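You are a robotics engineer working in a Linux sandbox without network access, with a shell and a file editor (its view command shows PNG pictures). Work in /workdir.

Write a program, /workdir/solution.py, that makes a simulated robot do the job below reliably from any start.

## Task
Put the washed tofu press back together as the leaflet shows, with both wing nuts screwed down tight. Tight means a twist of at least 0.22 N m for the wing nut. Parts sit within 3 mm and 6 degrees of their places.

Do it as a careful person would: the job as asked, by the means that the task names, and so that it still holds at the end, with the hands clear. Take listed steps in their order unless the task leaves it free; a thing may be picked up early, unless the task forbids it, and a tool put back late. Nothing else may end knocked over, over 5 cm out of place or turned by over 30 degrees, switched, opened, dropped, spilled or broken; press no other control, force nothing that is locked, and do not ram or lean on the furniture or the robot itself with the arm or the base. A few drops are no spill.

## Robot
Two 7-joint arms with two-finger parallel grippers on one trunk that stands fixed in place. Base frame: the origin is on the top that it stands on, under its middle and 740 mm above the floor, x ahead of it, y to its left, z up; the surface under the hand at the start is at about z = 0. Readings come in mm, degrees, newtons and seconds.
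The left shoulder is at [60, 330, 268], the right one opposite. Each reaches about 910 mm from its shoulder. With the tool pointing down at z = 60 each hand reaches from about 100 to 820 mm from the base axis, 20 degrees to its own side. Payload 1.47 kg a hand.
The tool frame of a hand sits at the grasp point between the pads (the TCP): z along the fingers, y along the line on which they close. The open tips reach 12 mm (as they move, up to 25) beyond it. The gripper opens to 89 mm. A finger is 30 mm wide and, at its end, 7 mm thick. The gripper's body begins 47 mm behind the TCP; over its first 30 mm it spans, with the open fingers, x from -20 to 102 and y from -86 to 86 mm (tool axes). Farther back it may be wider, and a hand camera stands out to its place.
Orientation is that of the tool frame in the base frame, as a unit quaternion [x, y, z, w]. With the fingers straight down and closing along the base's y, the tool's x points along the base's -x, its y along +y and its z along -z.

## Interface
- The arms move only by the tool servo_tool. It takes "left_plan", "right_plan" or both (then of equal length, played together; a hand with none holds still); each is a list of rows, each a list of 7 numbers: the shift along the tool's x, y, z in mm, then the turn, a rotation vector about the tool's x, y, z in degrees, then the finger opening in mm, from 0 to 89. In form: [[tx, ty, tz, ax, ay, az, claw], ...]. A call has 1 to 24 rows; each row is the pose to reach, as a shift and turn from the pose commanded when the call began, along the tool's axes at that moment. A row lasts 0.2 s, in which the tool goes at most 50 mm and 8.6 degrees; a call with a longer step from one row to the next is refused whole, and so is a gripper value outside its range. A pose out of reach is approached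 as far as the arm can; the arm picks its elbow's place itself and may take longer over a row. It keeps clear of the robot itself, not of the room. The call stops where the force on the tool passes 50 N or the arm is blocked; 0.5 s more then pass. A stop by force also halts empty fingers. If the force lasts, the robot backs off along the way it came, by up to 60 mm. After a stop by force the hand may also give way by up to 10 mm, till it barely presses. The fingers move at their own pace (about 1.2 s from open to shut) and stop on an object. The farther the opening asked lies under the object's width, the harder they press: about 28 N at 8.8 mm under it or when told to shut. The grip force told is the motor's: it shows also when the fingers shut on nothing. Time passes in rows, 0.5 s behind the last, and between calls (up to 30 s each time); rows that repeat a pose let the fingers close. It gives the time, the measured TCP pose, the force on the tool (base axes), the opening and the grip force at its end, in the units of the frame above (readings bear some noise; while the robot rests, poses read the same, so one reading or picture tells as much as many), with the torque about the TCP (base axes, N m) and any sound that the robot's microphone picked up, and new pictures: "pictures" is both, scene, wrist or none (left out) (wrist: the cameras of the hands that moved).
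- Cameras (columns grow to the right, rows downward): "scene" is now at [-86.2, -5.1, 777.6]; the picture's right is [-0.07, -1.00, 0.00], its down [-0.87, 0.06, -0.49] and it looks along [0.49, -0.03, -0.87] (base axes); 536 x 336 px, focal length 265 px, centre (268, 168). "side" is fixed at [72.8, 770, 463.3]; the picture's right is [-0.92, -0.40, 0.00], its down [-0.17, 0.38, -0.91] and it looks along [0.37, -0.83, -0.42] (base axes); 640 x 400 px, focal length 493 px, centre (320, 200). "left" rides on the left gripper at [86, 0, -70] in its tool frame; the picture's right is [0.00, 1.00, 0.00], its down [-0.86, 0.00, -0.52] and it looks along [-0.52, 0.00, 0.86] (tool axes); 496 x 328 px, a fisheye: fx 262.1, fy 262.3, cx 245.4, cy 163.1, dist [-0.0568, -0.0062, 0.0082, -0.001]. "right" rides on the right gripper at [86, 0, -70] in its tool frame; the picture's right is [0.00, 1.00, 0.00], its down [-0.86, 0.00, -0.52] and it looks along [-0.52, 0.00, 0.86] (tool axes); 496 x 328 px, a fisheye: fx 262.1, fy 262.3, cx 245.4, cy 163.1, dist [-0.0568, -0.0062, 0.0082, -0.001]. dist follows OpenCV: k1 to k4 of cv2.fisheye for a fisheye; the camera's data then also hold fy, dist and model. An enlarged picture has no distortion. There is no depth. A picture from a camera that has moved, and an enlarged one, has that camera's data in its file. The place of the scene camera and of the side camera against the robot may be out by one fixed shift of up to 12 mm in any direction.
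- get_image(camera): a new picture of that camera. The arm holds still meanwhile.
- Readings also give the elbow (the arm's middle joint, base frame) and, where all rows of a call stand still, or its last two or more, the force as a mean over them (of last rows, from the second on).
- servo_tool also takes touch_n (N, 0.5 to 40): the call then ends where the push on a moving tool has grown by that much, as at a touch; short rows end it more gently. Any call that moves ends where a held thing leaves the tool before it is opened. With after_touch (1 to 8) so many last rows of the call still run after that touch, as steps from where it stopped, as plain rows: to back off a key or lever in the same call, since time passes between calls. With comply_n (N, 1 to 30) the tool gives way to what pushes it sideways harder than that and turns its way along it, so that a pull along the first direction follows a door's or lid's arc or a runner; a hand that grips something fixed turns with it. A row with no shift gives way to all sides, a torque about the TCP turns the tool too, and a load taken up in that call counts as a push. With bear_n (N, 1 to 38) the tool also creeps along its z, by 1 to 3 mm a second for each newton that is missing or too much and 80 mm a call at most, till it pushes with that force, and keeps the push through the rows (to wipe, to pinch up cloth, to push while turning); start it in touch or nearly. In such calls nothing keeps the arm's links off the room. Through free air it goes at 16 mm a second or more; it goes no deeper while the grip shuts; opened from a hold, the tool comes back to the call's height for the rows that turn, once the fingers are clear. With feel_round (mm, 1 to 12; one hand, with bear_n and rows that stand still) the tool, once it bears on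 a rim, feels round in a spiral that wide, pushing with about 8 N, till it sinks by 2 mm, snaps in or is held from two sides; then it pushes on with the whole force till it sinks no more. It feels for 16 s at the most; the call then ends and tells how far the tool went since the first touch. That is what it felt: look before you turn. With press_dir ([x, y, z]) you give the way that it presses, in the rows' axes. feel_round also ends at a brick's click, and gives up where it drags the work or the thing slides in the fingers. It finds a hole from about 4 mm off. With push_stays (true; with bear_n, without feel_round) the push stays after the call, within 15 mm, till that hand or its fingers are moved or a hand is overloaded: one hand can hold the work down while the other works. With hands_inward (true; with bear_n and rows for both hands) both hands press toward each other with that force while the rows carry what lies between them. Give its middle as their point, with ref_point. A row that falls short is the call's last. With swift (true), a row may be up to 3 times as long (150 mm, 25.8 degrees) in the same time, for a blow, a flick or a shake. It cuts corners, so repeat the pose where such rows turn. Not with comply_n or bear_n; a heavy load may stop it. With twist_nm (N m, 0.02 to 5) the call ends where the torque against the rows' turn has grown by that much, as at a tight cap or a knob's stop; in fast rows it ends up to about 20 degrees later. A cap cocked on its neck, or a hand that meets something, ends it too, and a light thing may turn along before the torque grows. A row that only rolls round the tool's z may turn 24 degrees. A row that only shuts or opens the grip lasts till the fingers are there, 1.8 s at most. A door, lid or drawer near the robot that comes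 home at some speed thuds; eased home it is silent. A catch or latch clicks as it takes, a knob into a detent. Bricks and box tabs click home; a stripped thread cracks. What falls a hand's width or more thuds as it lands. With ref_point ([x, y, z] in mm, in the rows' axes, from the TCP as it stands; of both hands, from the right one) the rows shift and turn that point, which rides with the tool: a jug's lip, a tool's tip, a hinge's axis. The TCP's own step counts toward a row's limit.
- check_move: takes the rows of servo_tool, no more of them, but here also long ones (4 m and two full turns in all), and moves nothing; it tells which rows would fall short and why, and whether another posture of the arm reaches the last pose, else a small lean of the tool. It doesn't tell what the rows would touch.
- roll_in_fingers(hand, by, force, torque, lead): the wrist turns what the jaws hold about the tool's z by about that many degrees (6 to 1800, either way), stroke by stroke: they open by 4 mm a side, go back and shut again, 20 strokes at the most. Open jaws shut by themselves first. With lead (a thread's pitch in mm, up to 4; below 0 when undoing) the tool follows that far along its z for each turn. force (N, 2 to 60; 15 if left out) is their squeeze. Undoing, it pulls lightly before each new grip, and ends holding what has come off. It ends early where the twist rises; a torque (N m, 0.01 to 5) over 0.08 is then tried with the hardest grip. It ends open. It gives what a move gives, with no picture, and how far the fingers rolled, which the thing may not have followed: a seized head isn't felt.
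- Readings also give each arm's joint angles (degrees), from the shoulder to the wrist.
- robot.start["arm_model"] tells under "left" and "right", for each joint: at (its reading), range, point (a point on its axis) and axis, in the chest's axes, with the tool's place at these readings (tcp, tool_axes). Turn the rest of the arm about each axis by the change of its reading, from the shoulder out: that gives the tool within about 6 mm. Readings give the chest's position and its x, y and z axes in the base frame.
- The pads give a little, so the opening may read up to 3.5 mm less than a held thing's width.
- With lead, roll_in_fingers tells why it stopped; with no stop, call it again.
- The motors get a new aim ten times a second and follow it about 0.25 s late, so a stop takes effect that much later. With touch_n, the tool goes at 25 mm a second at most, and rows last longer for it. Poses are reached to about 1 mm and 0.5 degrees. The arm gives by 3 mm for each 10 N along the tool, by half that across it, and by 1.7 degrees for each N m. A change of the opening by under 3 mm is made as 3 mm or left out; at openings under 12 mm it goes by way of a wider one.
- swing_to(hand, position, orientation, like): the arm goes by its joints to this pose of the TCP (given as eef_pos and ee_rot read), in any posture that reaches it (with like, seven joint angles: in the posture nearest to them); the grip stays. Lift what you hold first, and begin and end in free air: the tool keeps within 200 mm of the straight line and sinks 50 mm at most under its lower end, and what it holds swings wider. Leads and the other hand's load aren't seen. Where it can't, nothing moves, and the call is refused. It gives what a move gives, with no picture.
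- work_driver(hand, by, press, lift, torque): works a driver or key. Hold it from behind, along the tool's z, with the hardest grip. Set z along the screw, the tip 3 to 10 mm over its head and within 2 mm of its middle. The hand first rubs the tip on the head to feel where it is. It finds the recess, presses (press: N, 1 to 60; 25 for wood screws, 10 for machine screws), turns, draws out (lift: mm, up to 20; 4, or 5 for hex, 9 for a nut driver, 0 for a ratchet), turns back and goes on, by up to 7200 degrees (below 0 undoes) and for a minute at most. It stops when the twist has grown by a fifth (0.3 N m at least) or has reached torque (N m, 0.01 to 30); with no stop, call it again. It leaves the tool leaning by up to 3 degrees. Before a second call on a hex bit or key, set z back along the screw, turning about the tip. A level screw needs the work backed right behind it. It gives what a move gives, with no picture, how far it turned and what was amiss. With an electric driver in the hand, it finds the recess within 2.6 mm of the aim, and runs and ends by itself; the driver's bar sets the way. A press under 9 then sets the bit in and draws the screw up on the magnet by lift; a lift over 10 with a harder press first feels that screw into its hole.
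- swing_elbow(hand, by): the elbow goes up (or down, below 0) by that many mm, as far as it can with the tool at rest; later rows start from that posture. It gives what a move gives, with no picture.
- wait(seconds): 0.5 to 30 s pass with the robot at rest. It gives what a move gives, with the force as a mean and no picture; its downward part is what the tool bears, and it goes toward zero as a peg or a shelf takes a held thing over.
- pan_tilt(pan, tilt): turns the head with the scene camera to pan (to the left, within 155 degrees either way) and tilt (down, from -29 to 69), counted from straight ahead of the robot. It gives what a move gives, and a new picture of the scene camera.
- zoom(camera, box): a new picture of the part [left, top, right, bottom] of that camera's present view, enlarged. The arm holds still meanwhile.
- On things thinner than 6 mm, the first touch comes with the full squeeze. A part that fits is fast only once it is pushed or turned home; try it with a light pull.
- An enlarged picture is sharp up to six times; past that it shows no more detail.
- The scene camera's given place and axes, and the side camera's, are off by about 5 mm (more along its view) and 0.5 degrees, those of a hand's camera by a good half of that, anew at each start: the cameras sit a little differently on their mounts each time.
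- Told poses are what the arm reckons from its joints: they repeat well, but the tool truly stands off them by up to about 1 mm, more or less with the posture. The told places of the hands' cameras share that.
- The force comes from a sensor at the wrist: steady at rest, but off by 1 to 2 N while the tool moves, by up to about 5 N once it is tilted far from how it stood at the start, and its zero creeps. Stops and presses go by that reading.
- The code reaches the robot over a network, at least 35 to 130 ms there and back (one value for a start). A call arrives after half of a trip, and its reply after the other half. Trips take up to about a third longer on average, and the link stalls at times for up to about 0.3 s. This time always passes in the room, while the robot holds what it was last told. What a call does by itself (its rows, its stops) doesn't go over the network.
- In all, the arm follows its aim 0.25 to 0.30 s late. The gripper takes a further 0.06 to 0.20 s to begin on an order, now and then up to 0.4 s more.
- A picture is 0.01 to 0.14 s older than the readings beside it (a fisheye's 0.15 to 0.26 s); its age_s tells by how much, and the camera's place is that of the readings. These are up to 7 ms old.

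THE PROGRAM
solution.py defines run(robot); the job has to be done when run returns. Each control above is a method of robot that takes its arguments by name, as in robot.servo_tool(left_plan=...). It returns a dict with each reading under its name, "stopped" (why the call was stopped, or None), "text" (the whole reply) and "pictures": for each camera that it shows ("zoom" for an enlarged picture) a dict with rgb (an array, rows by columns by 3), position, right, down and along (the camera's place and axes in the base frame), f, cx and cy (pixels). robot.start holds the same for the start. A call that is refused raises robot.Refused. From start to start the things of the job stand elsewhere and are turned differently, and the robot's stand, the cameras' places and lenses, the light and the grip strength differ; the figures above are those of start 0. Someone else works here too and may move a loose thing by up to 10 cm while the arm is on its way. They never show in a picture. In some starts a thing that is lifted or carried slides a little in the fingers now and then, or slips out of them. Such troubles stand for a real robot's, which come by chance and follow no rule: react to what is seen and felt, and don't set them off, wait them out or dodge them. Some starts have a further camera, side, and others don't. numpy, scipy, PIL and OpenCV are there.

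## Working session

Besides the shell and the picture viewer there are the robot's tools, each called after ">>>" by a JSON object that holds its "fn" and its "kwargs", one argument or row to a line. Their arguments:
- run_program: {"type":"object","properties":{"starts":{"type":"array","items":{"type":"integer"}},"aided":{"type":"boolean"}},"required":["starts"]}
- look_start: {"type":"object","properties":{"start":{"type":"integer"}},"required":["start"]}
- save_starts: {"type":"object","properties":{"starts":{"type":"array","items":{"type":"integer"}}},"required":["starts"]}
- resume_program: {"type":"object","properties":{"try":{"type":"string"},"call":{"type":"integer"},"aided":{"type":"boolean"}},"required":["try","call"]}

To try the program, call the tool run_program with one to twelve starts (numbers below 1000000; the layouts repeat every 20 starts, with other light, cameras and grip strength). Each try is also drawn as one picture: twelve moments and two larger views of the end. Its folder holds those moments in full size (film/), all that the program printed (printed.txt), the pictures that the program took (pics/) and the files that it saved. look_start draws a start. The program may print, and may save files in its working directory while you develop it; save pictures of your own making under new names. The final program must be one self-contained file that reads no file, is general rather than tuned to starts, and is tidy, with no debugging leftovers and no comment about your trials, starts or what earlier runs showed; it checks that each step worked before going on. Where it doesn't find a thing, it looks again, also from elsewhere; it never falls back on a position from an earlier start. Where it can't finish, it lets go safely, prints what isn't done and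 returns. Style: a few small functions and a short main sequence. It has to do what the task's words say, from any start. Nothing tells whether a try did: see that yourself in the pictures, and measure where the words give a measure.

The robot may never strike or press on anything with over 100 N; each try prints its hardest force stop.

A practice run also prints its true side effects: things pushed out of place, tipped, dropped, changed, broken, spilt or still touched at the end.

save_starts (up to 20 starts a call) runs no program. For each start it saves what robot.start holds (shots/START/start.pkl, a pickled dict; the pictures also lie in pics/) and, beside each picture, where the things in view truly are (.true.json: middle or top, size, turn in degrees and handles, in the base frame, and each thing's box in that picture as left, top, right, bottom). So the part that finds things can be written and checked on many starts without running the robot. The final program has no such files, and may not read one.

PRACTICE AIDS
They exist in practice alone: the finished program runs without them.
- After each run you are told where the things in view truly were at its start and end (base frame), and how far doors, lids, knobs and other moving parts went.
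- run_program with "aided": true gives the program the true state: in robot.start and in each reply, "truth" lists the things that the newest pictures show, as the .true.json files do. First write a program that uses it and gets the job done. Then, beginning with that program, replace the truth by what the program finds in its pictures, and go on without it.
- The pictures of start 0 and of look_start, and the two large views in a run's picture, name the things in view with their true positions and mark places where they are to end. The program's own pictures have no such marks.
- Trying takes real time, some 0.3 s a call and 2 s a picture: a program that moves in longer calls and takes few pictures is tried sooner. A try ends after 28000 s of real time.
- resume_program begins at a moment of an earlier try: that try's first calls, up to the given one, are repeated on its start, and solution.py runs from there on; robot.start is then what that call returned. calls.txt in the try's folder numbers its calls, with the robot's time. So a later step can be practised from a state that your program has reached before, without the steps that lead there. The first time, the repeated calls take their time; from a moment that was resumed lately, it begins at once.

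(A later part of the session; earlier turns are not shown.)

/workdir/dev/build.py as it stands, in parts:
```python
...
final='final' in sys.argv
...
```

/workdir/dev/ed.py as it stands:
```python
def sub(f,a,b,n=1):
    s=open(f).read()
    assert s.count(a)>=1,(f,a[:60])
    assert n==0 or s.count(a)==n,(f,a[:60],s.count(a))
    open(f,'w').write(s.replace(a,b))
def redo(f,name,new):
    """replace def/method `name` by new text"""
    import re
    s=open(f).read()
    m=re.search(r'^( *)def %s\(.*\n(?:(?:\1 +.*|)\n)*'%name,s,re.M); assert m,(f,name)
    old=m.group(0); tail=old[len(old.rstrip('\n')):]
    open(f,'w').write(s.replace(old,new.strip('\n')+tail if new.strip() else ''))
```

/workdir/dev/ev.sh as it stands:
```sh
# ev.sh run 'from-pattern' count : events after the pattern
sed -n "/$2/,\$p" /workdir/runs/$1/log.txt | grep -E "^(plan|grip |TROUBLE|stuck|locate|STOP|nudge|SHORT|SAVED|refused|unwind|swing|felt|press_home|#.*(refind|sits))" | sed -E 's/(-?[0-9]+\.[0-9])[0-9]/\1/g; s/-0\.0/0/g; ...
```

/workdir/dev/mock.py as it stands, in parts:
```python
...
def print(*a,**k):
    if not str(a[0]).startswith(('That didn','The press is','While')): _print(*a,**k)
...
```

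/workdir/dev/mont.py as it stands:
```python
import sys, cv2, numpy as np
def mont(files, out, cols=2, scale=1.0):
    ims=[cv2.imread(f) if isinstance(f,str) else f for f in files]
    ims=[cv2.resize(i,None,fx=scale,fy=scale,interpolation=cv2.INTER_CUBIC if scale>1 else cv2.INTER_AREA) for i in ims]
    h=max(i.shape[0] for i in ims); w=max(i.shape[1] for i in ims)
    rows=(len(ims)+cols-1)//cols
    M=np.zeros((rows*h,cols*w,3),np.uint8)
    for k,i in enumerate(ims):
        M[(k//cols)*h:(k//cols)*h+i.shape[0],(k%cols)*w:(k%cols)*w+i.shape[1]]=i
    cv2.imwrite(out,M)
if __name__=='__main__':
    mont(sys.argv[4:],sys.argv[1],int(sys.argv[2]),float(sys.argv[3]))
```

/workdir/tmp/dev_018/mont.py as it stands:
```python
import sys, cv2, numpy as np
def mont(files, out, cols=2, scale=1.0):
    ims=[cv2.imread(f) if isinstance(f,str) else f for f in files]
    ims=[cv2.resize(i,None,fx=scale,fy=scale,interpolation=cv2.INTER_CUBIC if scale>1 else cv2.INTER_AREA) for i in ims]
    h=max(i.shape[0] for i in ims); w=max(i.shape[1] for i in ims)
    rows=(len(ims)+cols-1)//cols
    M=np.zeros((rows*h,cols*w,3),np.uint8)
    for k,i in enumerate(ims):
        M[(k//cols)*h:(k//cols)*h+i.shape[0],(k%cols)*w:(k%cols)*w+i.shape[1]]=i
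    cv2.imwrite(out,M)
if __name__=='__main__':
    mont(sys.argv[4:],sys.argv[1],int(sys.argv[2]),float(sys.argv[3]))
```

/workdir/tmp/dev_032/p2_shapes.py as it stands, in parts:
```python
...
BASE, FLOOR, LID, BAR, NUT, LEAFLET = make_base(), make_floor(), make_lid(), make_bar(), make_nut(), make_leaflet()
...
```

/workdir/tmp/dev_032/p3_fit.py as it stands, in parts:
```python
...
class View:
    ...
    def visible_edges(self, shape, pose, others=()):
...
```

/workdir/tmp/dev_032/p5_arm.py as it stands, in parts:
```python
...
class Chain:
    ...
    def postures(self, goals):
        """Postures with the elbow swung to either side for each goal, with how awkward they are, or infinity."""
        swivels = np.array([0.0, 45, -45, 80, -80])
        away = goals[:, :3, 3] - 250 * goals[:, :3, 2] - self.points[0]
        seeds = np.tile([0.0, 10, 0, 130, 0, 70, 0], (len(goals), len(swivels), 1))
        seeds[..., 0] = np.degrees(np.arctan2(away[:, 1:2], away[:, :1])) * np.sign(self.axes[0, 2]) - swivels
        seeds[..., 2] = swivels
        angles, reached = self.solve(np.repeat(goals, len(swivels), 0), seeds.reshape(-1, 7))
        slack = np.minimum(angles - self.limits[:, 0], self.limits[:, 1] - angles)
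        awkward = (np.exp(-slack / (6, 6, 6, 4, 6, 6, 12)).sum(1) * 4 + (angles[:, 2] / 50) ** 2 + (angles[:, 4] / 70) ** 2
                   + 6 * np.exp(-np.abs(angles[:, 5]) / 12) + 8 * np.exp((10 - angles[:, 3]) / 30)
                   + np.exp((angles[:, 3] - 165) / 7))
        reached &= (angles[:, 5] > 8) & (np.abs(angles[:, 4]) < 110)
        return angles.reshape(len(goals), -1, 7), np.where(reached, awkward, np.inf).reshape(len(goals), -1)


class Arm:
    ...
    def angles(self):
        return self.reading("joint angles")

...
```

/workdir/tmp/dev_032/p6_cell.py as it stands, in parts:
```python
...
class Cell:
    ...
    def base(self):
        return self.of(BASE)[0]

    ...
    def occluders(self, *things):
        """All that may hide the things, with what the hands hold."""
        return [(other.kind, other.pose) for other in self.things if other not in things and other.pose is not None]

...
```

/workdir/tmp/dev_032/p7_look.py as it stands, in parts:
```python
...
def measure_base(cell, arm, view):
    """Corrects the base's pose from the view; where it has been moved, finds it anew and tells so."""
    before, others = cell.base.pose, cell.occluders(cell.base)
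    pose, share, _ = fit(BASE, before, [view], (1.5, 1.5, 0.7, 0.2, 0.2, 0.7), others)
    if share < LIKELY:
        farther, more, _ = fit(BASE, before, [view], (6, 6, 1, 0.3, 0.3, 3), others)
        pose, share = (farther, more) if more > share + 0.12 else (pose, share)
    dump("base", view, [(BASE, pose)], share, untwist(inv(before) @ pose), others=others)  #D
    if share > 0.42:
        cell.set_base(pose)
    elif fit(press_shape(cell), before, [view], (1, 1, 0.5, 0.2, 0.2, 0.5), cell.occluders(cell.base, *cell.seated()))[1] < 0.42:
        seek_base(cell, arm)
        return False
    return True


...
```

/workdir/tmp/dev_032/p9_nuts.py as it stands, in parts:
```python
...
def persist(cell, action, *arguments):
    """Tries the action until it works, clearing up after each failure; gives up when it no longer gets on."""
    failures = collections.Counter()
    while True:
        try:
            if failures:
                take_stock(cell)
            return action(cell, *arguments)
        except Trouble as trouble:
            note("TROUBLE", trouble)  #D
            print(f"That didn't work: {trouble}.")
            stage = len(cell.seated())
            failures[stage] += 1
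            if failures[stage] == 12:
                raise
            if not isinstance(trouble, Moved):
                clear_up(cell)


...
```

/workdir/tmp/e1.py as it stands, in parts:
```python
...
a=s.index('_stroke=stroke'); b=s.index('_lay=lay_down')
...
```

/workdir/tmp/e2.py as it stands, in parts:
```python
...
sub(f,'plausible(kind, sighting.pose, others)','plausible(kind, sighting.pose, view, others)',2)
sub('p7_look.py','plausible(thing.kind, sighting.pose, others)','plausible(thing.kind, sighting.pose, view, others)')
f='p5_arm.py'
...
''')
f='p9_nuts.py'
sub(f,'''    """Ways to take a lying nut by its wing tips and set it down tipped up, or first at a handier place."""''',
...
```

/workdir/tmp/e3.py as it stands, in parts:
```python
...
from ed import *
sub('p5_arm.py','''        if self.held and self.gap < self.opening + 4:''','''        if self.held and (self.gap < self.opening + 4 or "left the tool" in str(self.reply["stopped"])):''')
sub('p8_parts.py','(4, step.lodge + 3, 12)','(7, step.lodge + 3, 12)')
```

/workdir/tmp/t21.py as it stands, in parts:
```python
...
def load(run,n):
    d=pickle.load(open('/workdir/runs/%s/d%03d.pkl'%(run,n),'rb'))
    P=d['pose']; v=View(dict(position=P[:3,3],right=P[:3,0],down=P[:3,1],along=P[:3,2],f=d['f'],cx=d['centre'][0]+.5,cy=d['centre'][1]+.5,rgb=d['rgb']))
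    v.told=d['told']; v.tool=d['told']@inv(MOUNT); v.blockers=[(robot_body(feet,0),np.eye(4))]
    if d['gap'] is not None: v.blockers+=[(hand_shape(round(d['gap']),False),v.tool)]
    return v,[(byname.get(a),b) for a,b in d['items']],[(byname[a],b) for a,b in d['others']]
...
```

```bash
cd /workdir/dev; python3 - <<'E'
from ed import *
sub('p7_look.py','''    """Corrects the base's pose from the view; where it has been moved, finds it anew and tells so."""
    before, others = cell.base.pose, cell.occluders(cell.base)
''','''    """Corrects the base's pose from the view, unless it is hidden; where it has been moved, finds it anew and tells so."""
    before, others = cell.base.pose, cell.occluders(cell.base)
    if len(view.visible_edges(BASE, before, others)[0]) < 25:
        return True
''')
sub('p9_nuts.py','if not isinstance(trouble, Moved):','if not isinstance(trouble, Moved) or failures[stage] % 3 == 0:')
E
python3 build.py; mkdir -p ../tmp/dev_033; cp p*.py ../tmp/dev_033/; cd ..; W=110 bash dev/ev.sh 032_start57 'SAVED.*state5' 40 | grep -v "^#.*refind"; sed -n '/SAVED.*cross/,$p' runs/032_start57/log.txt | grep -A6 "^felt" | cut -c1-150
```

```text
SAVED state5 short wall t 368.1
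plan lid right 5.0 [0 0.0 65 180 0.0 0.0] False
plan lid right 4.8 [0 0.0 65 180 0.0 0.0] False
grip 19.9
STOP t 388.4 stopped : the held thing left the tool
TROUBLE the lid slipped out
locate lid 0.8 [390 -445 8.9] 95.9 1.2
plan lid right 4.7 [0 0.0 65 0.0 180 0.0] False
plan lid right 4.5 [0 0.0 65 0.0 180 0.0] False
grip 19.9
STOP t 428.0 stopped in row 2 : the held thing left the tool
TROUBLE the lid slipped out
locate lid 0.8 [356 -463 7.9] 102.8 1.1
plan lid right 5.0 [0 0.0 65 0.0 180 0.0] False
plan lid right 4.8 [0 0.0 65 0.0 180 0.0] False
grip 19.9
SHORT right 44.5 3.0 [49 -5.5 3.0 145 1.3 44 8.7] t: 496.0
felt  [5.8 0.2 -3.6 0.0 -3.0 0.2]
SHORT right 5.6 0.5 [49 -9.9 3.3 144 1.1 50 9.0] t: 499.0
#82 sits 0.7 [0.6 4.9 0.5]
#84 sits 0.5 [1.8 0 0.7]
SAVED state6 lid t 508.5
plan cross bar right 4.2 [0 0.0 27 180 0.0 0.0] False
plan cross bar right 4.2 [0 0.0 27 180 0.0 0.0] False
grip 28.0
#97 sits 0.9 [0.2 -0.2 0.5]
SAVED state7 cross bar t 558.7
plan nut right 14.9 [3.4 21 11.5 89 -22 -22] True
plan nut right 14.8 [3.4 22 11.2 89 -22 -22] True
grip 12.3
plan nut right 15.1 [3.4 22 11.2 89 -22 -22] True
grip 11.2
plan nut right 17.1 [0.0 20 7.2 43 43 -82] True
felt ght hand): it sank and bears again, or i [-2.38 -5.10 -10.45 0.20 -0.38 -4.62]
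turn 230.00 0.20 stopped in row 4 (right hand): the torque grew by the amount 139.10 -55.70 [0.30 0.00 0.60] [ 0.03  0.02 -0.06] 16.50
#112 nut 0.42 129.01 [0.22 -0.90 5.16 0.15 0.88 -6.58]
#113 nut 0.87 125.65 [2.61 -4.37 1.80 0.07 0.63 -10.76]
gauged 125.65 127.15 0.00
#114 nut 0.91 124.90 [0.43 -0.40 -0.75 -0.35 -0.24 -0.49]
gauged 124.90 126.40 0.00
```

>>> {"fn": "run_program", "kwargs": {
  "starts": [60,61,63,65,66,69,71,72,73,76,78,79]
}}

```text
start 60: the program ran to its end; ended at 1426 s after 1093 calls; force stops 0; side effects: none; picture: runs/033_start60/film.png
truly, at the start (base frame, mm): tofu press base middle [351.0, -34.0, 68.0], turned 34.0 degrees; slotted floor middle [187.0, 252.0, 11.0], turned 85.0 degrees; long side wall middle [363.0, 275.0, 38.0], turned -92.0 degrees; short end wall middle [292.0, -261.0, 36.0], turned 0.0 degrees; long side wall middle [443.0, 272.0, 38.0], turned -92.0 degrees; short end wall middle [292.0, -326.0, 36.0], turned 0.0 degrees; pressing lid middle [382.0, -452.0, 41.0], turned -103.0 degrees; cross bar middle [484.0, -462.0, 20.0], turned 77.0 degrees; wing nut middle [172.0, 116.0, 9.0], turned 171.0 degrees; wing nut middle [246.0, -458.0, 17.0], turned 178.0 degrees; first tofu press board middle [348.0, 276.0, 9.0], turned -92.0 degrees; tofu press leaflet middle [622.0, -40.0, 133.0], turned -90.0 degrees; second tofu press board middle [357.0, -357.0, 9.0], turned -90.0 degrees
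truly, at the end (base frame, mm): tofu press base middle [343.0, -39.0, 68.0], turned 32.0 degrees; slotted floor middle [344.0, -39.0, 30.0], turned -148.0 degrees; long side wall middle [363.0, -70.0, 49.0], turned -148.0 degrees; short end wall middle [279.0, -79.0, 52.0], turned -58.0 degrees; long side wall middle [324.0, -7.0, 49.0], turned -148.0 degrees; short end wall middle [409.0, 2.0, 52.0], turned 122.0 degrees; pressing lid middle [344.0, -38.0, 69.0], turned -148.0 degrees; cross bar middle [344.0, -39.0, 110.0], turned 32.0 degrees; wing nut middle [255.0, -93.0, 129.0], turned 113.0 degrees; wing nut middle [432.0, 16.0, 129.0], turned 177.0 degrees
That didn't work: the long wall doesn't sit in its place.
That didn't work: the wing nut slipped out.
The press is together and both wing nuts are tight.

start 61: the program ran to its end; ended at 1676 s after 1246 calls; force stops 0; side effects: none; picture: runs/033_start61/film.png
truly, at the start (base frame, mm): tofu press base middle [289.0, 123.0, 68.0], turned -8.0 degrees; slotted floor middle [197.0, 496.0, 14.0], turned 169.0 degrees; long side wall middle [371.0, 396.0, 38.0], turned -96.0 degrees; short end wall middle [256.0, -146.0, 36.0], turned 10.0 degrees; long side wall middle [451.0, 388.0, 38.0], turned -96.0 degrees; short end wall middle [267.0, -210.0, 36.0], turned 10.0 degrees; pressing lid middle [353.0, -338.0, 41.0], turned -68.0 degrees; cross bar middle [407.0, -102.0, 20.0], turned 130.0 degrees; wing nut middle [200.0, 403.0, 9.0], turned -27.0 degrees; wing nut middle [264.0, -361.0, 17.0], turned 5.0 degrees; tofu press leaflet middle [630.0, 45.0, 133.0], turned -90.0 degrees; first tofu press board middle [357.0, 398.0, 9.0], turned -96.0 degrees; second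 tofu press board middle [336.0, -228.0, 9.0], turned -80.0 degrees
truly, at the end (base frame, mm): tofu press base middle [282.0, 123.0, 68.0], turned -6.0 degrees; slotted floor middle [282.0, 123.0, 30.0], turned 174.0 degrees; long side wall middle [286.0, 160.0, 49.0], turned 174.0 degrees; short end wall middle [358.0, 116.0, 52.0], turned 84.0 degrees; long side wall middle [278.0, 87.0, 49.0], turned 174.0 degrees; short end wall middle [207.0, 132.0, 52.0], turned -96.0 degrees; pressing lid middle [283.0, 123.0, 69.0], turned -6.0 degrees; cross bar middle [282.0, 123.0, 110.0], turned 174.0 degrees; wing nut middle [385.0, 112.0, 129.0], turned 59.0 degrees; wing nut middle [178.0, 134.0, 129.0], turned -7.0 degrees
That didn't work: the wing nut slipped out.
The press is together and both wing nuts are tight.

start 63: the program ran to its end; ended at 1357 s after 1047 calls; force stops 0; side effects: none; picture: runs/033_start63/film.png
truly, at the start (base frame, mm): tofu press base middle [300.0, 59.0, 68.0], turned -79.0 degrees; slotted floor middle [263.0, 462.0, 22.0], turned -112.0 degrees; long side wall middle [378.0, 391.0, 38.0], turned -90.0 degrees; short end wall middle [239.0, -184.0, 36.0], turned 10.0 degrees; long side wall middle [458.0, 392.0, 38.0], turned -90.0 degrees; short end wall middle [251.0, -248.0, 36.0], turned 10.0 degrees; pressing lid middle [370.0, -313.0, 41.0], turned -80.0 degrees; cross bar middle [430.0, -246.0, 24.0], turned -80.0 degrees; wing nut middle [254.0, 324.0, 17.0], turned -38.0 degrees; wing nut middle [262.0, -322.0, 17.0], turned 121.0 degrees; first tofu press board middle [363.0, 391.0, 9.0], turned -90.0 degrees; tofu press leaflet middle [631.0, 51.0, 133.0], turned -90.0 degrees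; second tofu press board middle [320.0, -266.0, 9.0], turned -80.0 degrees
truly, at the end (base frame, mm): tofu press base middle [300.0, 60.0, 68.0], turned -79.0 degrees; slotted floor middle [300.0, 59.0, 30.0], turned -79.0 degrees; long side wall middle [336.0, 68.0, 49.0], turned -78.0 degrees; short end wall middle [315.0, -14.0, 52.0], turned 12.0 degrees; long side wall middle [263.0, 53.0, 49.0], turned -79.0 degrees; short end wall middle [285.0, 135.0, 52.0], turned 12.0 degrees; pressing lid middle [300.0, 60.0, 69.0], turned -78.0 degrees; cross bar middle [300.0, 60.0, 110.0], turned -79.0 degrees; wing nut middle [279.0, 162.0, 129.0], turned 59.0 degrees; wing nut middle [321.0, -42.0, 129.0], turned 126.0 degrees
That didn't work: the short wall doesn't sit in its place.
The press is together and both wing nuts are tight.

start 65: the program ran to its end; ended at 1618 s after 1223 calls; force stops 0; side effects: none; picture: runs/033_start65/film.png
truly, at the start (base frame, mm): tofu press base middle [269.0, 76.0, 68.0], turned 173.0 degrees; slotted floor middle [269.0, 491.0, 16.0], turned -91.0 degrees; long side wall middle [385.0, 360.0, 38.0], turned -87.0 degrees; short end wall middle [240.0, -192.0, 36.0], turned 13.0 degrees; long side wall middle [465.0, 365.0, 38.0], turned -87.0 degrees; short end wall middle [254.0, -256.0, 36.0], turned 13.0 degrees; pressing lid middle [378.0, -352.0, 41.0], turned 90.0 degrees; cross bar middle [434.0, -245.0, 24.0], turned -77.0 degrees; wing nut middle [79.0, 231.0, 9.0], turned -3.0 degrees; wing nut middle [248.0, -336.0, 17.0], turned -172.0 degrees; first tofu press board middle [370.0, 359.0, 9.0], turned -87.0 degrees; tofu press leaflet middle [634.0, 30.0, 133.0], turned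 -90.0 degrees
truly, at the end (base frame, mm): tofu press base middle [267.0, 72.0, 68.0], turned 172.0 degrees; slotted floor middle [267.0, 73.0, 30.0], turned 172.0 degrees; long side wall middle [271.0, 109.0, 49.0], turned 172.0 degrees; short end wall middle [342.0, 62.0, 52.0], turned 82.0 degrees; long side wall middle [261.0, 36.0, 49.0], turned 172.0 degrees; short end wall middle [191.0, 83.0, 52.0], turned -98.0 degrees; pressing lid middle [267.0, 73.0, 69.0], turned 173.0 degrees; cross bar middle [267.0, 73.0, 110.0], turned -8.0 degrees; wing nut middle [370.0, 58.0, 129.0], turned 91.0 degrees; wing nut middle [163.0, 86.0, 129.0], turned -143.0 degrees
That didn't work: the slotted floor slipped out.
The press is together and both wing nuts are tight.

start 66: the program ran to its end; ended at 1771 s after 1276 calls; force stops 0; side effects: none; picture: runs/033_start66/film.png
truly, at the start (base frame, mm): tofu press base middle [277.0, 52.0, 68.0], turned 156.0 degrees; slotted floor middle [223.0, 389.0, 17.0], turned 43.0 degrees; long side wall middle [368.0, 348.0, 38.0], turned -93.0 degrees; short end wall middle [281.0, -126.0, 36.0], turned -3.0 degrees; long side wall middle [448.0, 343.0, 38.0], turned -93.0 degrees; short end wall middle [277.0, -191.0, 36.0], turned -3.0 degrees; pressing lid middle [353.0, -346.0, 41.0], turned -101.0 degrees; cross bar middle [452.0, -232.0, 24.0], turned -93.0 degrees; wing nut middle [174.0, 276.0, 9.0], turned -161.0 degrees; wing nut middle [241.0, -335.0, 17.0], turned -145.0 degrees; first tofu press board middle [353.0, 349.0, 9.0], turned -93.0 degrees; tofu press leaflet middle [623.0, 61.0, 133.0], turned -90.0 degrees; second tofu press board middle [340.0, -225.0, 9.0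], turned -93.0 degrees
truly, at the end (base frame, mm): tofu press base middle [275.0, 53.0, 68.0], turned 156.0 degrees; slotted floor middle [276.0, 53.0, 30.0], turned -24.0 degrees; long side wall middle [290.0, 87.0, 49.0], turned -24.0 degrees; short end wall middle [345.0, 22.0, 52.0], turned 66.0 degrees; long side wall middle [260.0, 19.0, 49.0], turned 156.0 degrees; short end wall middle [206.0, 84.0, 52.0], turned -114.0 degrees; pressing lid middle [276.0, 53.0, 69.0], turned -24.0 degrees; cross bar middle [276.0, 54.0, 110.0], turned -24.0 degrees; wing nut middle [370.0, 11.0, 129.0], turned -12.0 degrees; wing nut middle [180.0, 96.0, 129.0], turned -113.0 degrees
That didn't work: the cross bar slipped out.
That didn't work: the cross bar slipped out.
The press is together and both wing nuts are tight.

start 69: the program ran to its end; ended at 1859 s after 1344 calls; force stops 0; side effects: none; picture: runs/033_start69/film.png
truly, at the start (base frame, mm): tofu press base middle [256.0, 57.0, 68.0], turned 104.0 degrees; slotted floor middle [254.0, 307.0, 21.0], turned 61.0 degrees; long side wall middle [367.0, 382.0, 38.0], turned -85.0 degrees; short end wall middle [284.0, -157.0, 36.0], turned 3.0 degrees; long side wall middle [447.0, 389.0, 38.0], turned -85.0 degrees; short end wall middle [287.0, -222.0, 36.0], turned 3.0 degrees; pressing lid middle [363.0, -374.0, 41.0], turned -70.0 degrees; cross bar middle [466.0, -242.0, 24.0], turned -87.0 degrees; wing nut middle [213.0, 402.0, 17.0], turned 100.0 degrees; wing nut middle [150.0, -141.0, 9.0], turned -81.0 degrees; tofu press leaflet middle [619.0, 89.0, 133.0], turned -90.0 degrees; first tofu press board middle [352.0, 381.0, 9.0], turned -85.0 degrees; second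 tofu press board middle [354.0, -248.0, 9.0], turned -87.0 degrees
truly, at the end (base frame, mm): tofu press base middle [256.0, 55.0, 68.0], turned 106.0 degrees; slotted floor middle [256.0, 56.0, 30.0], turned -74.0 degrees; long side wall middle [291.0, 66.0, 49.0], turned -74.0 degrees; short end wall middle [276.0, -18.0, 52.0], turned 16.0 degrees; long side wall middle [220.0, 45.0, 49.0], turned -74.0 degrees; short end wall middle [235.0, 129.0, 52.0], turned 16.0 degrees; pressing lid middle [256.0, 57.0, 69.0], turned 106.0 degrees; cross bar middle [256.0, 55.0, 110.0], turned -75.0 degrees; wing nut middle [227.0, 155.0, 129.0], turned -117.0 degrees; wing nut middle [284.0, -45.0, 129.0], turned -25.0 degrees
truly, parts that move: white cake box left front ear turns from 90 (shut) to 0 (open) degrees: -0 at the start, -0 to -0 on the way, -0 at the end; white cake box front wall turns from 90 (shut) to 0 (open) degrees: -0 at the start, -0 to -0 on the way, -0 at the end; white cake box wall top turns from 90 (shut) to 0 (open) degrees: -0 at the start, -0 to -0 on the way, -0 at the end; white cake box inner wall turns from 90 (shut) to 0 (open) degrees: 0 at the start, 0 to 0 on the way, 0 at the end
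That didn't work: the left hand was held up: stopped in row 2 (left hand): the arm was blocked (arm near the robot's body); the commanded pose is now the measured one.
That didn't work: the short wall slipped out.
That didn't work: the short wall slipped out.
That didn't work: the short wall slipped out.
That didn't work: the short wall slipped out.
The press is together and both wing nuts are tight.

start 71: the program ran to its end; ended at 1526 s after 1196 calls; force stops 0; side effects: none; picture: runs/033_start71/film.png
truly, at the start (base frame, mm): tofu press base middle [345.0, 61.0, 68.0], turned -98.0 degrees; slotted floor middle [219.0, 465.0, 17.0], turned -163.0 degrees; long side wall middle [371.0, 395.0, 38.0], turned -89.0 degrees; short end wall middle [295.0, -140.0, 36.0], turned 0.0 degrees; long side wall middle [451.0, 397.0, 38.0], turned -89.0 degrees; short end wall middle [295.0, -205.0, 36.0], turned 0.0 degrees; pressing lid middle [416.0, -338.0, 41.0], turned -38.0 degrees; cross bar middle [474.0, -137.0, 21.0], turned 99.0 degrees; wing nut middle [201.0, 331.0, 8.0], turned -120.0 degrees; wing nut middle [283.0, -359.0, 17.0], turned 124.0 degrees; tofu press leaflet middle [635.0, 60.0, 133.0], turned -90.0 degrees; first tofu press board middle [356.0, 395.0, 9.0], turned -89.0 degrees; second tofu press board middle [360.0, -235.0, 9.0], turned -90.0 degrees
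truly, at the end (base frame, mm): tofu press base middle [342.0, 58.0, 68.0], turned -98.0 degrees; slotted floor middle [343.0, 58.0, 30.0], turned 82.0 degrees; long side wall middle [379.0, 53.0, 49.0], turned -98.0 degrees; short end wall middle [332.0, -17.0, 52.0], turned -8.0 degrees; long side wall middle [306.0, 63.0, 49.0], turned -98.0 degrees; short end wall middle [352.0, 133.0, 52.0], turned -8.0 degrees; pressing lid middle [343.0, 58.0, 69.0], turned 82.0 degrees; cross bar middle [343.0, 59.0, 110.0], turned 82.0 degrees; wing nut middle [356.0, 161.0, 129.0], turned -167.0 degrees; wing nut middle [328.0, -45.0, 129.0], turned -82.0 degrees
That didn't work: the slotted floor slipped out.
That didn't work: the wing nut slipped out.
That didn't work: the wing nut slipped out.
The press is together and both wing nuts are tight.

start 72: the program ran to its end; ended at 1279 s after 989 calls; force stops 0; side effects: none; picture: runs/033_start72/film.png
truly, at the start (base frame, mm): tofu press base middle [388.0, -44.0, 68.0], turned -87.0 degrees; slotted floor middle [272.0, 392.0, 16.0], turned -107.0 degrees; long side wall middle [383.0, 254.0, 38.0], turned -91.0 degrees; short end wall middle [276.0, -257.0, 36.0], turned 1.0 degrees; long side wall middle [463.0, 253.0, 38.0], turned -91.0 degrees; short end wall middle [278.0, -322.0, 36.0], turned 1.0 degrees; pressing lid middle [385.0, -404.0, 41.0], turned -89.0 degrees; cross bar middle [455.0, -347.0, 24.0], turned -89.0 degrees; wing nut middle [163.0, 175.0, 9.0], turned 179.0 degrees; wing nut middle [246.0, -473.0, 17.0], turned -43.0 degrees; first tofu press board middle [368.0, 254.0, 9.0], turned -91.0 degrees; tofu press leaflet middle [635.0, -40.0, 133.0],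 turned -90.0 degrees; second tofu press board middle [343.0, -350.0, 9.0], turned -89.0 degrees
truly, at the end (base frame, mm): tofu press base middle [384.0, -38.0, 68.0], turned -87.0 degrees; slotted floor middle [384.0, -38.0, 30.0], turned -87.0 degrees; long side wall middle [347.0, -40.0, 49.0], turned 93.0 degrees; short end wall middle [389.0, -114.0, 52.0], turned 4.0 degrees; long side wall middle [421.0, -35.0, 49.0], turned -87.0 degrees; short end wall middle [379.0, 38.0, 52.0], turned 4.0 degrees; pressing lid middle [384.0, -39.0, 69.0], turned -86.0 degrees; cross bar middle [384.0, -37.0, 110.0], turned -87.0 degrees; wing nut middle [378.0, 66.0, 129.0], turned 55.0 degrees; wing nut middle [390.0, -142.0, 129.0], turned -61.0 degrees
The press is together and both wing nuts are tight.

start 73: the program ran to its end; ended at 1494 s after 1072 calls; force stops 0; side effects: none; picture: runs/033_start73/film.png
truly, at the start (base frame, mm): tofu press base middle [373.0, -41.0, 68.0], turned -134.0 degrees; slotted floor middle [239.0, 220.0, 17.0], turned -113.0 degrees; long side wall middle [386.0, 260.0, 38.0], turned -89.0 degrees; short end wall middle [301.0, -253.0, 36.0], turned -4.0 degrees; long side wall middle [466.0, 261.0, 38.0], turned -89.0 degrees; short end wall middle [296.0, -318.0, 36.0], turned -4.0 degrees; pressing lid middle [397.0, -475.0, 41.0], turned 90.0 degrees; cross bar middle [509.0, -345.0, 16.0], turned -21.0 degrees; wing nut middle [119.0, 221.0, 9.0], turned 101.0 degrees; wing nut middle [237.0, -474.0, 17.0], turned -72.0 degrees; first tofu press board middle [371.0, 260.0, 9.0], turned -89.0 degrees; tofu press leaflet middle [635.0, -40.0, 133.0], turned -90.0 degrees; second tofu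 press board middle [359.0, -353.0, 9.0], turned -94.0 degrees
truly, at the end (base frame, mm): tofu press base middle [375.0, -38.0, 68.0], turned -135.0 degrees; slotted floor middle [375.0, -38.0, 30.0], turned -135.0 degrees; long side wall middle [401.0, -64.0, 49.0], turned -135.0 degrees; short end wall middle [321.0, -92.0, 52.0], turned -45.0 degrees; long side wall middle [348.0, -12.0, 49.0], turned -135.0 degrees; short end wall middle [428.0, 17.0, 52.0], turned 135.0 degrees; pressing lid middle [375.0, -38.0, 69.0], turned 46.0 degrees; cross bar middle [376.0, -38.0, 110.0], turned 45.0 degrees; wing nut middle [448.0, 36.0, 129.0], turned 141.0 degrees; wing nut middle [302.0, -112.0, 129.0], turned -105.0 degrees
The press is together and both wing nuts are tight.

start 76: the program ran to its end; ended at 1154 s after 928 calls; force stops 0; side effects: none; picture: runs/033_start76/film.png
truly, at the start (base frame, mm): tofu press base middle [325.0, -53.0, 68.0], turned 164.0 degrees; slotted floor middle [240.0, 199.0, 17.0], turned 31.0 degrees; long side wall middle [378.0, 297.0, 38.0], turned -89.0 degrees; short end wall middle [280.0, -286.0, 36.0], turned 3.0 degrees; long side wall middle [458.0, 299.0, 38.0], turned -89.0 degrees; short end wall middle [283.0, -351.0, 36.0], turned 3.0 degrees; pressing lid middle [392.0, -430.0, 41.0], turned -87.0 degrees; cross bar middle [541.0, -412.0, 8.0], turned -87.0 degrees; wing nut middle [90.0, 237.0, 9.0], turned -118.0 degrees; wing nut middle [243.0, -474.0, 17.0], turned 97.0 degrees; first tofu press board middle [363.0, 297.0, 9.0], turned -89.0 degrees; tofu press leaflet middle [632.0, -5.0, 133.0], turned -89.0 degrees; second tofu press board middle [350.0, -377.0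, 9.0], turned -87.0 degrees
truly, at the end (base frame, mm): tofu press base middle [322.0, -53.0, 68.0], turned 164.0 degrees; slotted floor middle [322.0, -53.0, 30.0], turned -16.0 degrees; long side wall middle [332.0, -17.0, 49.0], turned -16.0 degrees; short end wall middle [396.0, -73.0, 52.0], turned 74.0 degrees; long side wall middle [312.0, -88.0, 49.0], turned 164.0 degrees; short end wall middle [249.0, -32.0, 52.0], turned 74.0 degrees; pressing lid middle [324.0, -52.0, 69.0], turned -16.0 degrees; cross bar middle [322.0, -52.0, 110.0], turned -16.0 degrees; wing nut middle [222.0, -24.0, 129.0], turned -21.0 degrees; wing nut middle [423.0, -81.0, 129.0], turned -59.0 degrees
That didn't work: the right arm finds no way: it found no way there; nothing moved.
The press is together and both wing nuts are tight.

start 78: the program ran to its end; ended at 1462 s after 1135 calls; force stops 0; side effects: none; picture: runs/033_start78/film.png
truly, at the start (base frame, mm): tofu press base middle [297.0, -31.0, 68.0], turned -18.0 degrees; slotted floor middle [259.0, 275.0, 22.0], turned -83.0 degrees; long side wall middle [363.0, 248.0, 38.0], turned -83.0 degrees; short end wall middle [283.0, -237.0, 36.0], turned 6.0 degrees; long side wall middle [443.0, 258.0, 38.0], turned -83.0 degrees; short end wall middle [290.0, -302.0, 36.0], turned 6.0 degrees; pressing lid middle [404.0, -375.0, 41.0], turned -84.0 degrees; cross bar middle [484.0, -435.0, 19.0], turned -90.0 degrees; wing nut middle [177.0, 219.0, 9.0], turned 135.0 degrees; wing nut middle [304.0, -378.0, 17.0], turned -64.0 degrees; first tofu press board middle [348.0, 246.0, 9.0], turned -83.0 degrees; tofu press leaflet middle [631.0, -62.0, 133.0], turned -90.0 degrees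; second tofu press board middle [358.0, -325.0, 9.0], turned -84.0 degrees
truly, at the end (base frame, mm): tofu press base middle [292.0, -32.0, 68.0], turned -20.0 degrees; slotted floor middle [293.0, -32.0, 30.0], turned -20.0 degrees; long side wall middle [305.0, 3.0, 49.0], turned -21.0 degrees; short end wall middle [363.0, -59.0, 52.0], turned 70.0 degrees; long side wall middle [279.0, -67.0, 49.0], turned -20.0 degrees; short end wall middle [221.0, -5.0, 52.0], turned -110.0 degrees; pressing lid middle [293.0, -31.0, 69.0], turned -20.0 degrees; cross bar middle [293.0, -31.0, 110.0], turned -21.0 degrees; wing nut middle [195.0, 5.0, 129.0], turned -17.0 degrees; wing nut middle [390.0, -68.0, 129.0], turned 131.0 degrees
That didn't work: the wing nut slipped out.
That didn't work: the wing nut slipped out.
That didn't work: the wing nut slipped out.
The press is together and both wing nuts are tight.

start 79: the program ran to its end; ended at 1688 s after 1221 calls; force stops 0; side effects: none; picture: runs/033_start79/film.png
truly, at the start (base frame, mm): tofu press base middle [270.0, 72.0, 68.0], turned 171.0 degrees; slotted floor middle [184.0, 454.0, 15.0], turned 6.0 degrees; long side wall middle [371.0, 390.0, 38.0], turned -80.0 degrees; short end wall middle [291.0, -105.0, 36.0], turned 2.0 degrees; long side wall middle [450.0, 403.0, 38.0], turned -80.0 degrees; short end wall middle [293.0, -170.0, 36.0], turned 2.0 degrees; pressing lid middle [386.0, -310.0, 41.0], turned 66.0 degrees; cross bar middle [471.0, -193.0, 24.0], turned -88.0 degrees; wing nut middle [220.0, 373.0, 17.0], turned 24.0 degrees; wing nut middle [240.0, -298.0, 17.0], turned 146.0 degrees; tofu press leaflet middle [635.0, 60.0, 133.0], turned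 -90.0 degrees; first tofu press board middle [357.0, 387.0, 9.0], turned -80.0 degrees; second tofu press board middle [359.0, -197.0, 9.0], turned -88.0 degrees
truly, at the end (base frame, mm): tofu press base middle [270.0, 74.0, 68.0], turned 172.0 degrees; slotted floor middle [270.0, 74.0, 30.0], turned -8.0 degrees; long side wall middle [275.0, 110.0, 49.0], turned -8.0 degrees; short end wall middle [344.0, 63.0, 52.0], turned -98.0 degrees; long side wall middle [264.0, 37.0, 49.0], turned 172.0 degrees; short end wall middle [194.0, 85.0, 52.0], turned 82.0 degrees; pressing lid middle [270.0, 74.0, 69.0], turned 172.0 degrees; cross bar middle [270.0, 74.0, 110.0], turned -9.0 degrees; wing nut middle [373.0, 58.0, 129.0], turned 175.0 degrees; wing nut middle [167.0, 89.0, 129.0], turned 38.0 degrees
That didn't work: the slotted floor slipped out.
That didn't work: the wing nut slipped out.
The press is together and both wing nuts are tight.
```

```bash
cd /workdir; python3 - <<'E'
import json,glob
for n in range(20):
    seen={}
    for f in glob.glob('shots/%d/pics/*.true.json'%n):
        for t in json.load(open(f))['things']:
            nm=t.get('name','')
            if not any(k in nm for k in ('tofu','wall','floor','lid','cross','wing')): seen[nm]=(t.get('middle') or t.get('top'),t.get('size'))
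    if seen: print(n,seen)
E
python3 dev/mont.py tmp/m1.png 2 1.0 runs/033_start69/film/00*.png runs/033_start69/film/11*.png; grep -n -B8 -A3 "arm near" runs/033_start69/log.txt | cut -c1-140 | head -24
```

```text
34-#11 pick_out
35-sharpen long wall 0.88 [0.54 1.94 -1.38]
36-sharpen long wall 0.83 [-0.83 1.29 1.56]
37-sharpen slotted floor 0.96 [0.92 1.88 -3.75]
38-sharpen first board 0.89 [0.19 0.08 -0.57]
39-locate wing nut 0.90 [197 400 11.35] 99.50 92.68
40-#12 pick_out
41-plan slotted floor left 27.20 [5.49 0.00 25 -0.00 -165 -0.00] [-139 79 95 178 -76 71 -83] False
42:STOP t 126.50 stopped in row 2 (left hand): the arm was blocked (arm near the robot's body); the commanded pose is now the measured one
43:TROUBLE the left hand was held up: stopped in row 2 (left hand): the arm was blocked (arm near the robot's body); the commanded pose is n
44-#13 base 0.85 [0.26 1.09 0.07 0.01 -0.03 -0.07]
45-plan slotted floor left 27.15 [5.49 0.00 25 -0.00 -165 -0.00] [-139 79 95 178 -76 71 -83] False
46-refused out of reach
```

View /workdir/tmp/m1.png

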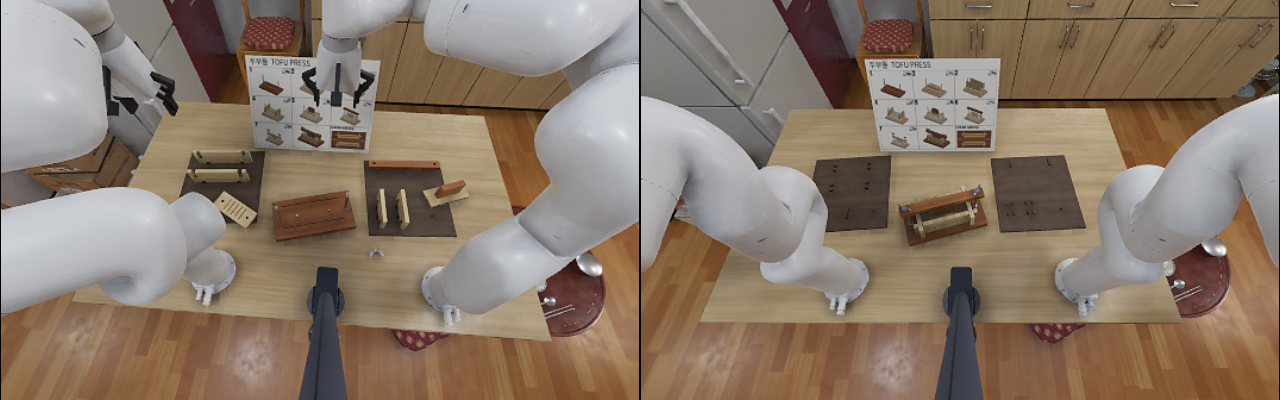

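```bash
cd /workdir; python3 - <<'E'
import glob,re,numpy as np
rows=[]
for f in sorted(glob.glob('runs/03[023]_*/log.txt')):
    L=open(f).read().splitlines()
    for i,l in enumerate(L):
        m=re.match(r'plan (.*) (left|right) ([\d.]+) \[(.*?)\] \[(.*?)\]',l)
        if m:
            q=np.array(m.group(5).split(),float); nxt=next(x for x in L[i+1:] if not x.startswith(('swing','unwind')))
            rows.append((f[5:16],m.group(1)[:7],m.group(2),float(m.group(3)),q,nxt.split()[0][:8] if nxt[0]!='#' else 'ok'))
print(len(rows), sum(r[5]=='refused' for r in rows))
seen=set()
for r in rows:
    q=r[4]
    if q[1]+q[3]>205 or abs(q[0])>110 or abs(q[2])>85:
        k=(r[0],r[1],tuple((q/10).round()))
        if k not in seen: seen.add(k); print(r[:4],q.round(),r[5])
E
grep -n -B7 "finds no way" runs/033_start76/log.txt | cut -c1-130 | head -12;  grep -n -B5 -A6 "doesn't sit" runs/033_start63/log.txt | cut -c1-120
```

```text
1138 16
('030_start22', 'slotted', 'left', 15.35) [ 28. -56. -86. 169. -49.  56. -99.] ok
('030_start24', 'slotted', 'left', 14.22) [-119.  -51.   79.  167.   59.   59.   86.] ok
('030_start29', 'slotted', 'left', 27.16) [-140.   79.   95.  178.  -76.   71.  -84.] refused
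('030_start29', 'slotted', 'left', 38.33) [-140.   73.   96.  176.  -73.   66.  -87.] refused
('030_start29', 'wing nu', 'left', 13.05) [-127.  -34.   76.  168.   61.   38.   -1.] down
('032_start42', 'slotted', 'left', 15.63) [ 28. -56. -86. 170. -49.  56. -99.] ok
('032_start44', 'slotted', 'left', 14.18) [-118.  -52.   79.  167.   59.   59.   87.] ok
('032_start46', 'wing nu', 'left', 23.36) [  84.  -55.  -91.  162.  -47.   78. -132.] ok
('032_start62', 'slotted', 'left', 15.53) [ 28. -56. -86. 170. -49.  56. -99.] ok
('033_start61', 'wing nu', 'left', 21.25) [ 81.  54. -79. 152.  38.  77. 130.] down
('033_start66', 'wing nu', 'left', 23.69) [  82.  -55.  -91.  163.  -46.   77. -130.] ok
('033_start69', 'slotted', 'left', 27.2) [-139.   79.   95.  178.  -76.   71.  -83.] STOP
243-SAVED state8 nut t 664.00
244-plan wing nut right 23.60 [4.43 19.90 3.46 65 41 -66] [49 35 34 119 -5.39 20 127] True
245-#111 refind wing nut 0.81 [1.11 0.38 1.70 0.61 -0.12 -0.65]
246-plan wing nut right 23.53 [4.43 19.94 3.25 64 41 -67] [49 34 34 119 -5.36 19.96 128] True
247-down None [-0.46 -1.22 0.89]
248-grip 28.40 [0.50 1.50 3.30]
249-swing refused [38 29 30 103 6.60 46 106] [62 37 5.31 86 -17.40 39 -145]
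250:TROUBLE the right arm finds no way: it found no way there; nothing moved
131-#64 sits 0.83 [0.18 10.76 1.92]
132-#65 base 0.68 [-0.32 -0.25 -0.45 -0.10 -0.04 -0.04]
133-#66 sits 0.93 [0.36 11.42 2.01]
134-#67 base 0.58 [0.64 -0.12 -0.27 -0.02 -0.12 0.04]
135-#68 sits 0.91 [0.31 11.55 1.89]
136:TROUBLE the short wall doesn't sit in its place
137-#69 base 0.85 [-0.40 0.34 0.73 0.14 0.25 0.03]
138-#70 base 0.83 [-0.25 -0.11 -0.05 -0.04 0.03 -0.01]
139-#71 sits 0.87 [0.30 11.16 1.92]
140-#72 base 0.63 [0.07 0.00 -0.30 -0.07 -0.11 -0.05]
141-#73 sits 0.89 [0.45 11.51 1.87]
142-#74 base 0.59 [0.81 -0.28 -0.12 -0.05 -0.17 0.02]
```

```bash
cd /workdir; sed -n 118,165p runs/033_start63/log.txt | grep -v "^#.* base" | cut -c1-110; grep -B14 -A8 "doesn't sit" runs/033_start60/log.txt | grep -v "^left\|^right" | cut -c1-110
```

```text
error [-0.04 -0.84 61 -0.34 -0.30 0.20]
#55 hold 0.84 [0.08 -0.02 0.05 -0.01 0.03 0.01]
error [-0.51 -0.55 61 -0.24 0.19 0.20]
lowered 17 None [-0.71 0.98 17.15 0.33 0.13 -0.25]
#58 sits 0.98 [0.55 12.33 0.88]
#60 sits 0.94 [0.60 11.93 0.70]
#62 sits 0.93 [0.56 11.78 0.75]
press_home short wall [inf 1.50 inf 2.62]
#64 sits 0.83 [0.18 10.76 1.92]
#66 sits 0.93 [0.36 11.42 2.01]
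#68 sits 0.91 [0.31 11.55 1.89]
TROUBLE the short wall doesn't sit in its place
#71 sits 0.87 [0.30 11.16 1.92]
#73 sits 0.89 [0.45 11.51 1.87]
#75 sits 0.90 [0.31 11.61 1.84]
press_home short wall [inf 1.58 inf 2.70]
#77 sits 0.87 [0.38 -0.55 0.09]
SAVED state4 short wall t 379.50
plan short wall left 9.51 [30 0.00 63 180 0.00 0.00] [70 38 -1.14 90 1.04 52 79] False
#78 refind short wall 0.95 [1.65 0.40 2.34 -0.19 -0.87 -0.29]
plan short wall left 9.36 [30 0.00 63 180 0.00 0.00] [70 37 -1.15 91 -0.00 52 80] False
down None [-0.61 -0.08 -0.29]
grip 12.10 [0.70 -0.20 0.90]
#79 hold 0.92 [-0.99 -0.23 -0.35 -0.35 0.75 -0.16]
error [-1.73 -0.37 126 0.09 0.85 -0.04]
#81 hold 0.76 [-0.15 -0.24 -0.16 -0.29 0.03 0.08]
error [0.07 -0.41 61 -0.46 -0.40 0.05]
#83 hold 0.73 [0.07 0.04 0.01 0.07 -0.06 0.02]
error [-0.59 0.56 61 0.16 -0.19 0.06]
#85 hold 0.70 [-0.04 -0.06 -0.03 -0.06 0.02 0.00]
error [-0.53 -0.20 61 -0.37 -0.11 -0.41]
#87 hold 0.68 [0.07 0.05 0.08 0.04 -0.06 0.00]
lowered -3.00 stopped in row 6 ( [0.27 -0.27 3.32 -0.24 -0.64 0.00]
SHORT left 11.81 2.63 [46 17.20 6.60 121 0.40 41 -96] t: 318.2
felt  [-11.97 1.35 -0.08 -1.02 0.43 -2.27]
SHORT left 6.30 1.01 [45 13.70 7.30 120 0.80 46 -96] t: 321.0
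le
TROUBLE the long wall doesn't sit in its place
#34 base 0.74 [-5.87 1.25 1.41 0.01 0.52 -2.33]
#35 base 0.95 [-3.27 0.41 -1.70 -0.03 -0.57 0.10]
#36 sits 0.93 [0.42 0.42 0.21]
SAVED state2 long wall t 337.90
plan long wall left 4.40 [-0.00 0.00 59 0.00 180 0.00] [8.57 1.31 0.14 146 -0.88 33 -83] False
#37 refind long wall 0.79 [-3.13 0.27 1.95 0.21 2.50 0.10]
plan long wall left 3.87 [-0.00 0.00 59 0.00 180 0.00] [7.80 1.00 0.16 146 3.73 33 -87] False
down None [-0.09 0.76 0.78]
```

```bash
cd /workdir/dev; python3 - <<'E'
from ed import *
sub('p5_arm.py','reached &= (angles[:, 5] > 8) & (np.abs(angles[:, 4]) < 110)','reached &= (angles[:, 5] > 8) & (np.abs(angles[:, 4]) < 110) & (angles[:, 1] + angles[:, 3] < 240)')
E
python3 build.py final out=/workdir/tmp/final.py; cd ..; wc tmp/final.py; grep -nE "#D|note\(|dump\(|save\(|heard|DBG|sys\.|pickle|open\(" tmp/final.py; awk 'length>130{print FILENAME": "FNR": "length}' tmp/final.py; grep -n "#" tmp/final.py | cut -c1-140; python3 - <<'E'
import ast,re,collections
s=open('/workdir/tmp/final.py').read(); t=ast.parse(s)
words=collections.Counter(re.findall(r'[A-Za-z_]\w*',s))
defs=[n.name for n in ast.walk(t) if isinstance(n,(ast.FunctionDef,ast.ClassDef))]
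glob=[x.id for n in t.body if isinstance(n,ast.Assign) for tt in n.targets for x in ast.walk(tt) if isinstance(x,ast.Name)]
print('unused',[d for d in defs+glob if words[d]<2])
attrs=collections.Counter(n.attr for n in ast.walk(t) if isinstance(n,ast.Attribute) and isinstance(n.ctx,ast.Load))
print('attrs never read',{n.attr for n in ast.walk(t) if isinstance(n,ast.Attribute) and isinstance(n.ctx,ast.Store) and not attrs[n.attr]})
for f in ast.walk(t):
    if isinstance(f,ast.FunctionDef):
        st={n.id for n in ast.walk(f) if isinstance(n,ast.Name) and isinstance(n.ctx,ast.Store)}|{a.arg for a in f.args.args}
        ld={n.id for n in ast.walk(f) if isinstance(n,ast.Name) and isinstance(n.ctx,ast.Load)}
        if st-ld-{'_','self'}: print(f.name,st-ld-{'_','self'})
print(len(defs), sorted(((f.end_lineno-f.lineno+1,f.name) for f in ast.walk(t) if isinstance(f,ast.FunctionDef)),reverse=True)[:8])
E
```

```text
  2280  13669 111271 tmp/final.py
tmp/final.py: 1755: 131
tmp/final.py: 1849: 132
12:# ---------------------------------------------------------------- poses (4 x 4 matrices, mm and degrees)
69:# ---------------------------------------------------------------- shapes
185:# ---------------------------------------------------------------- the press, its surroundings and the hand
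186:# Each part has its origin in the middle of its underside and its length along x.
386:# ---------------------------------------------------------------- pictures and edge fitting
528:# ---------------------------------------------------------------- finding things in a picture
695:# ---------------------------------------------------------------- the arms
949:# ---------------------------------------------------------------- the table with all that is on it; ways and grasps
1300:# ---------------------------------------------------------------- looking
1526:# ---------------------------------------------------------------- getting hold of things
1811:# ---------------------------------------------------------------- the wooden parts
1813:# Heights over the seat: at the entry a part first meets the others, at the release the hand can go no lower,
1814:# and from the lodge on it can't miss its seat.
1953:# ---------------------------------------------------------------- the wing nuts
2158:# ---------------------------------------------------------------- the job
unused ['run']
attrs never read set()
locate {'score'}
sweep {'angles'}
222 [(38, 'fit'), (35, 'take'), (31, 'plans_for'), (28, 'locate'), (28, 'calibrate'), (25, 'search'), (25, 'assemble'), (22, 'start_nut')]
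```

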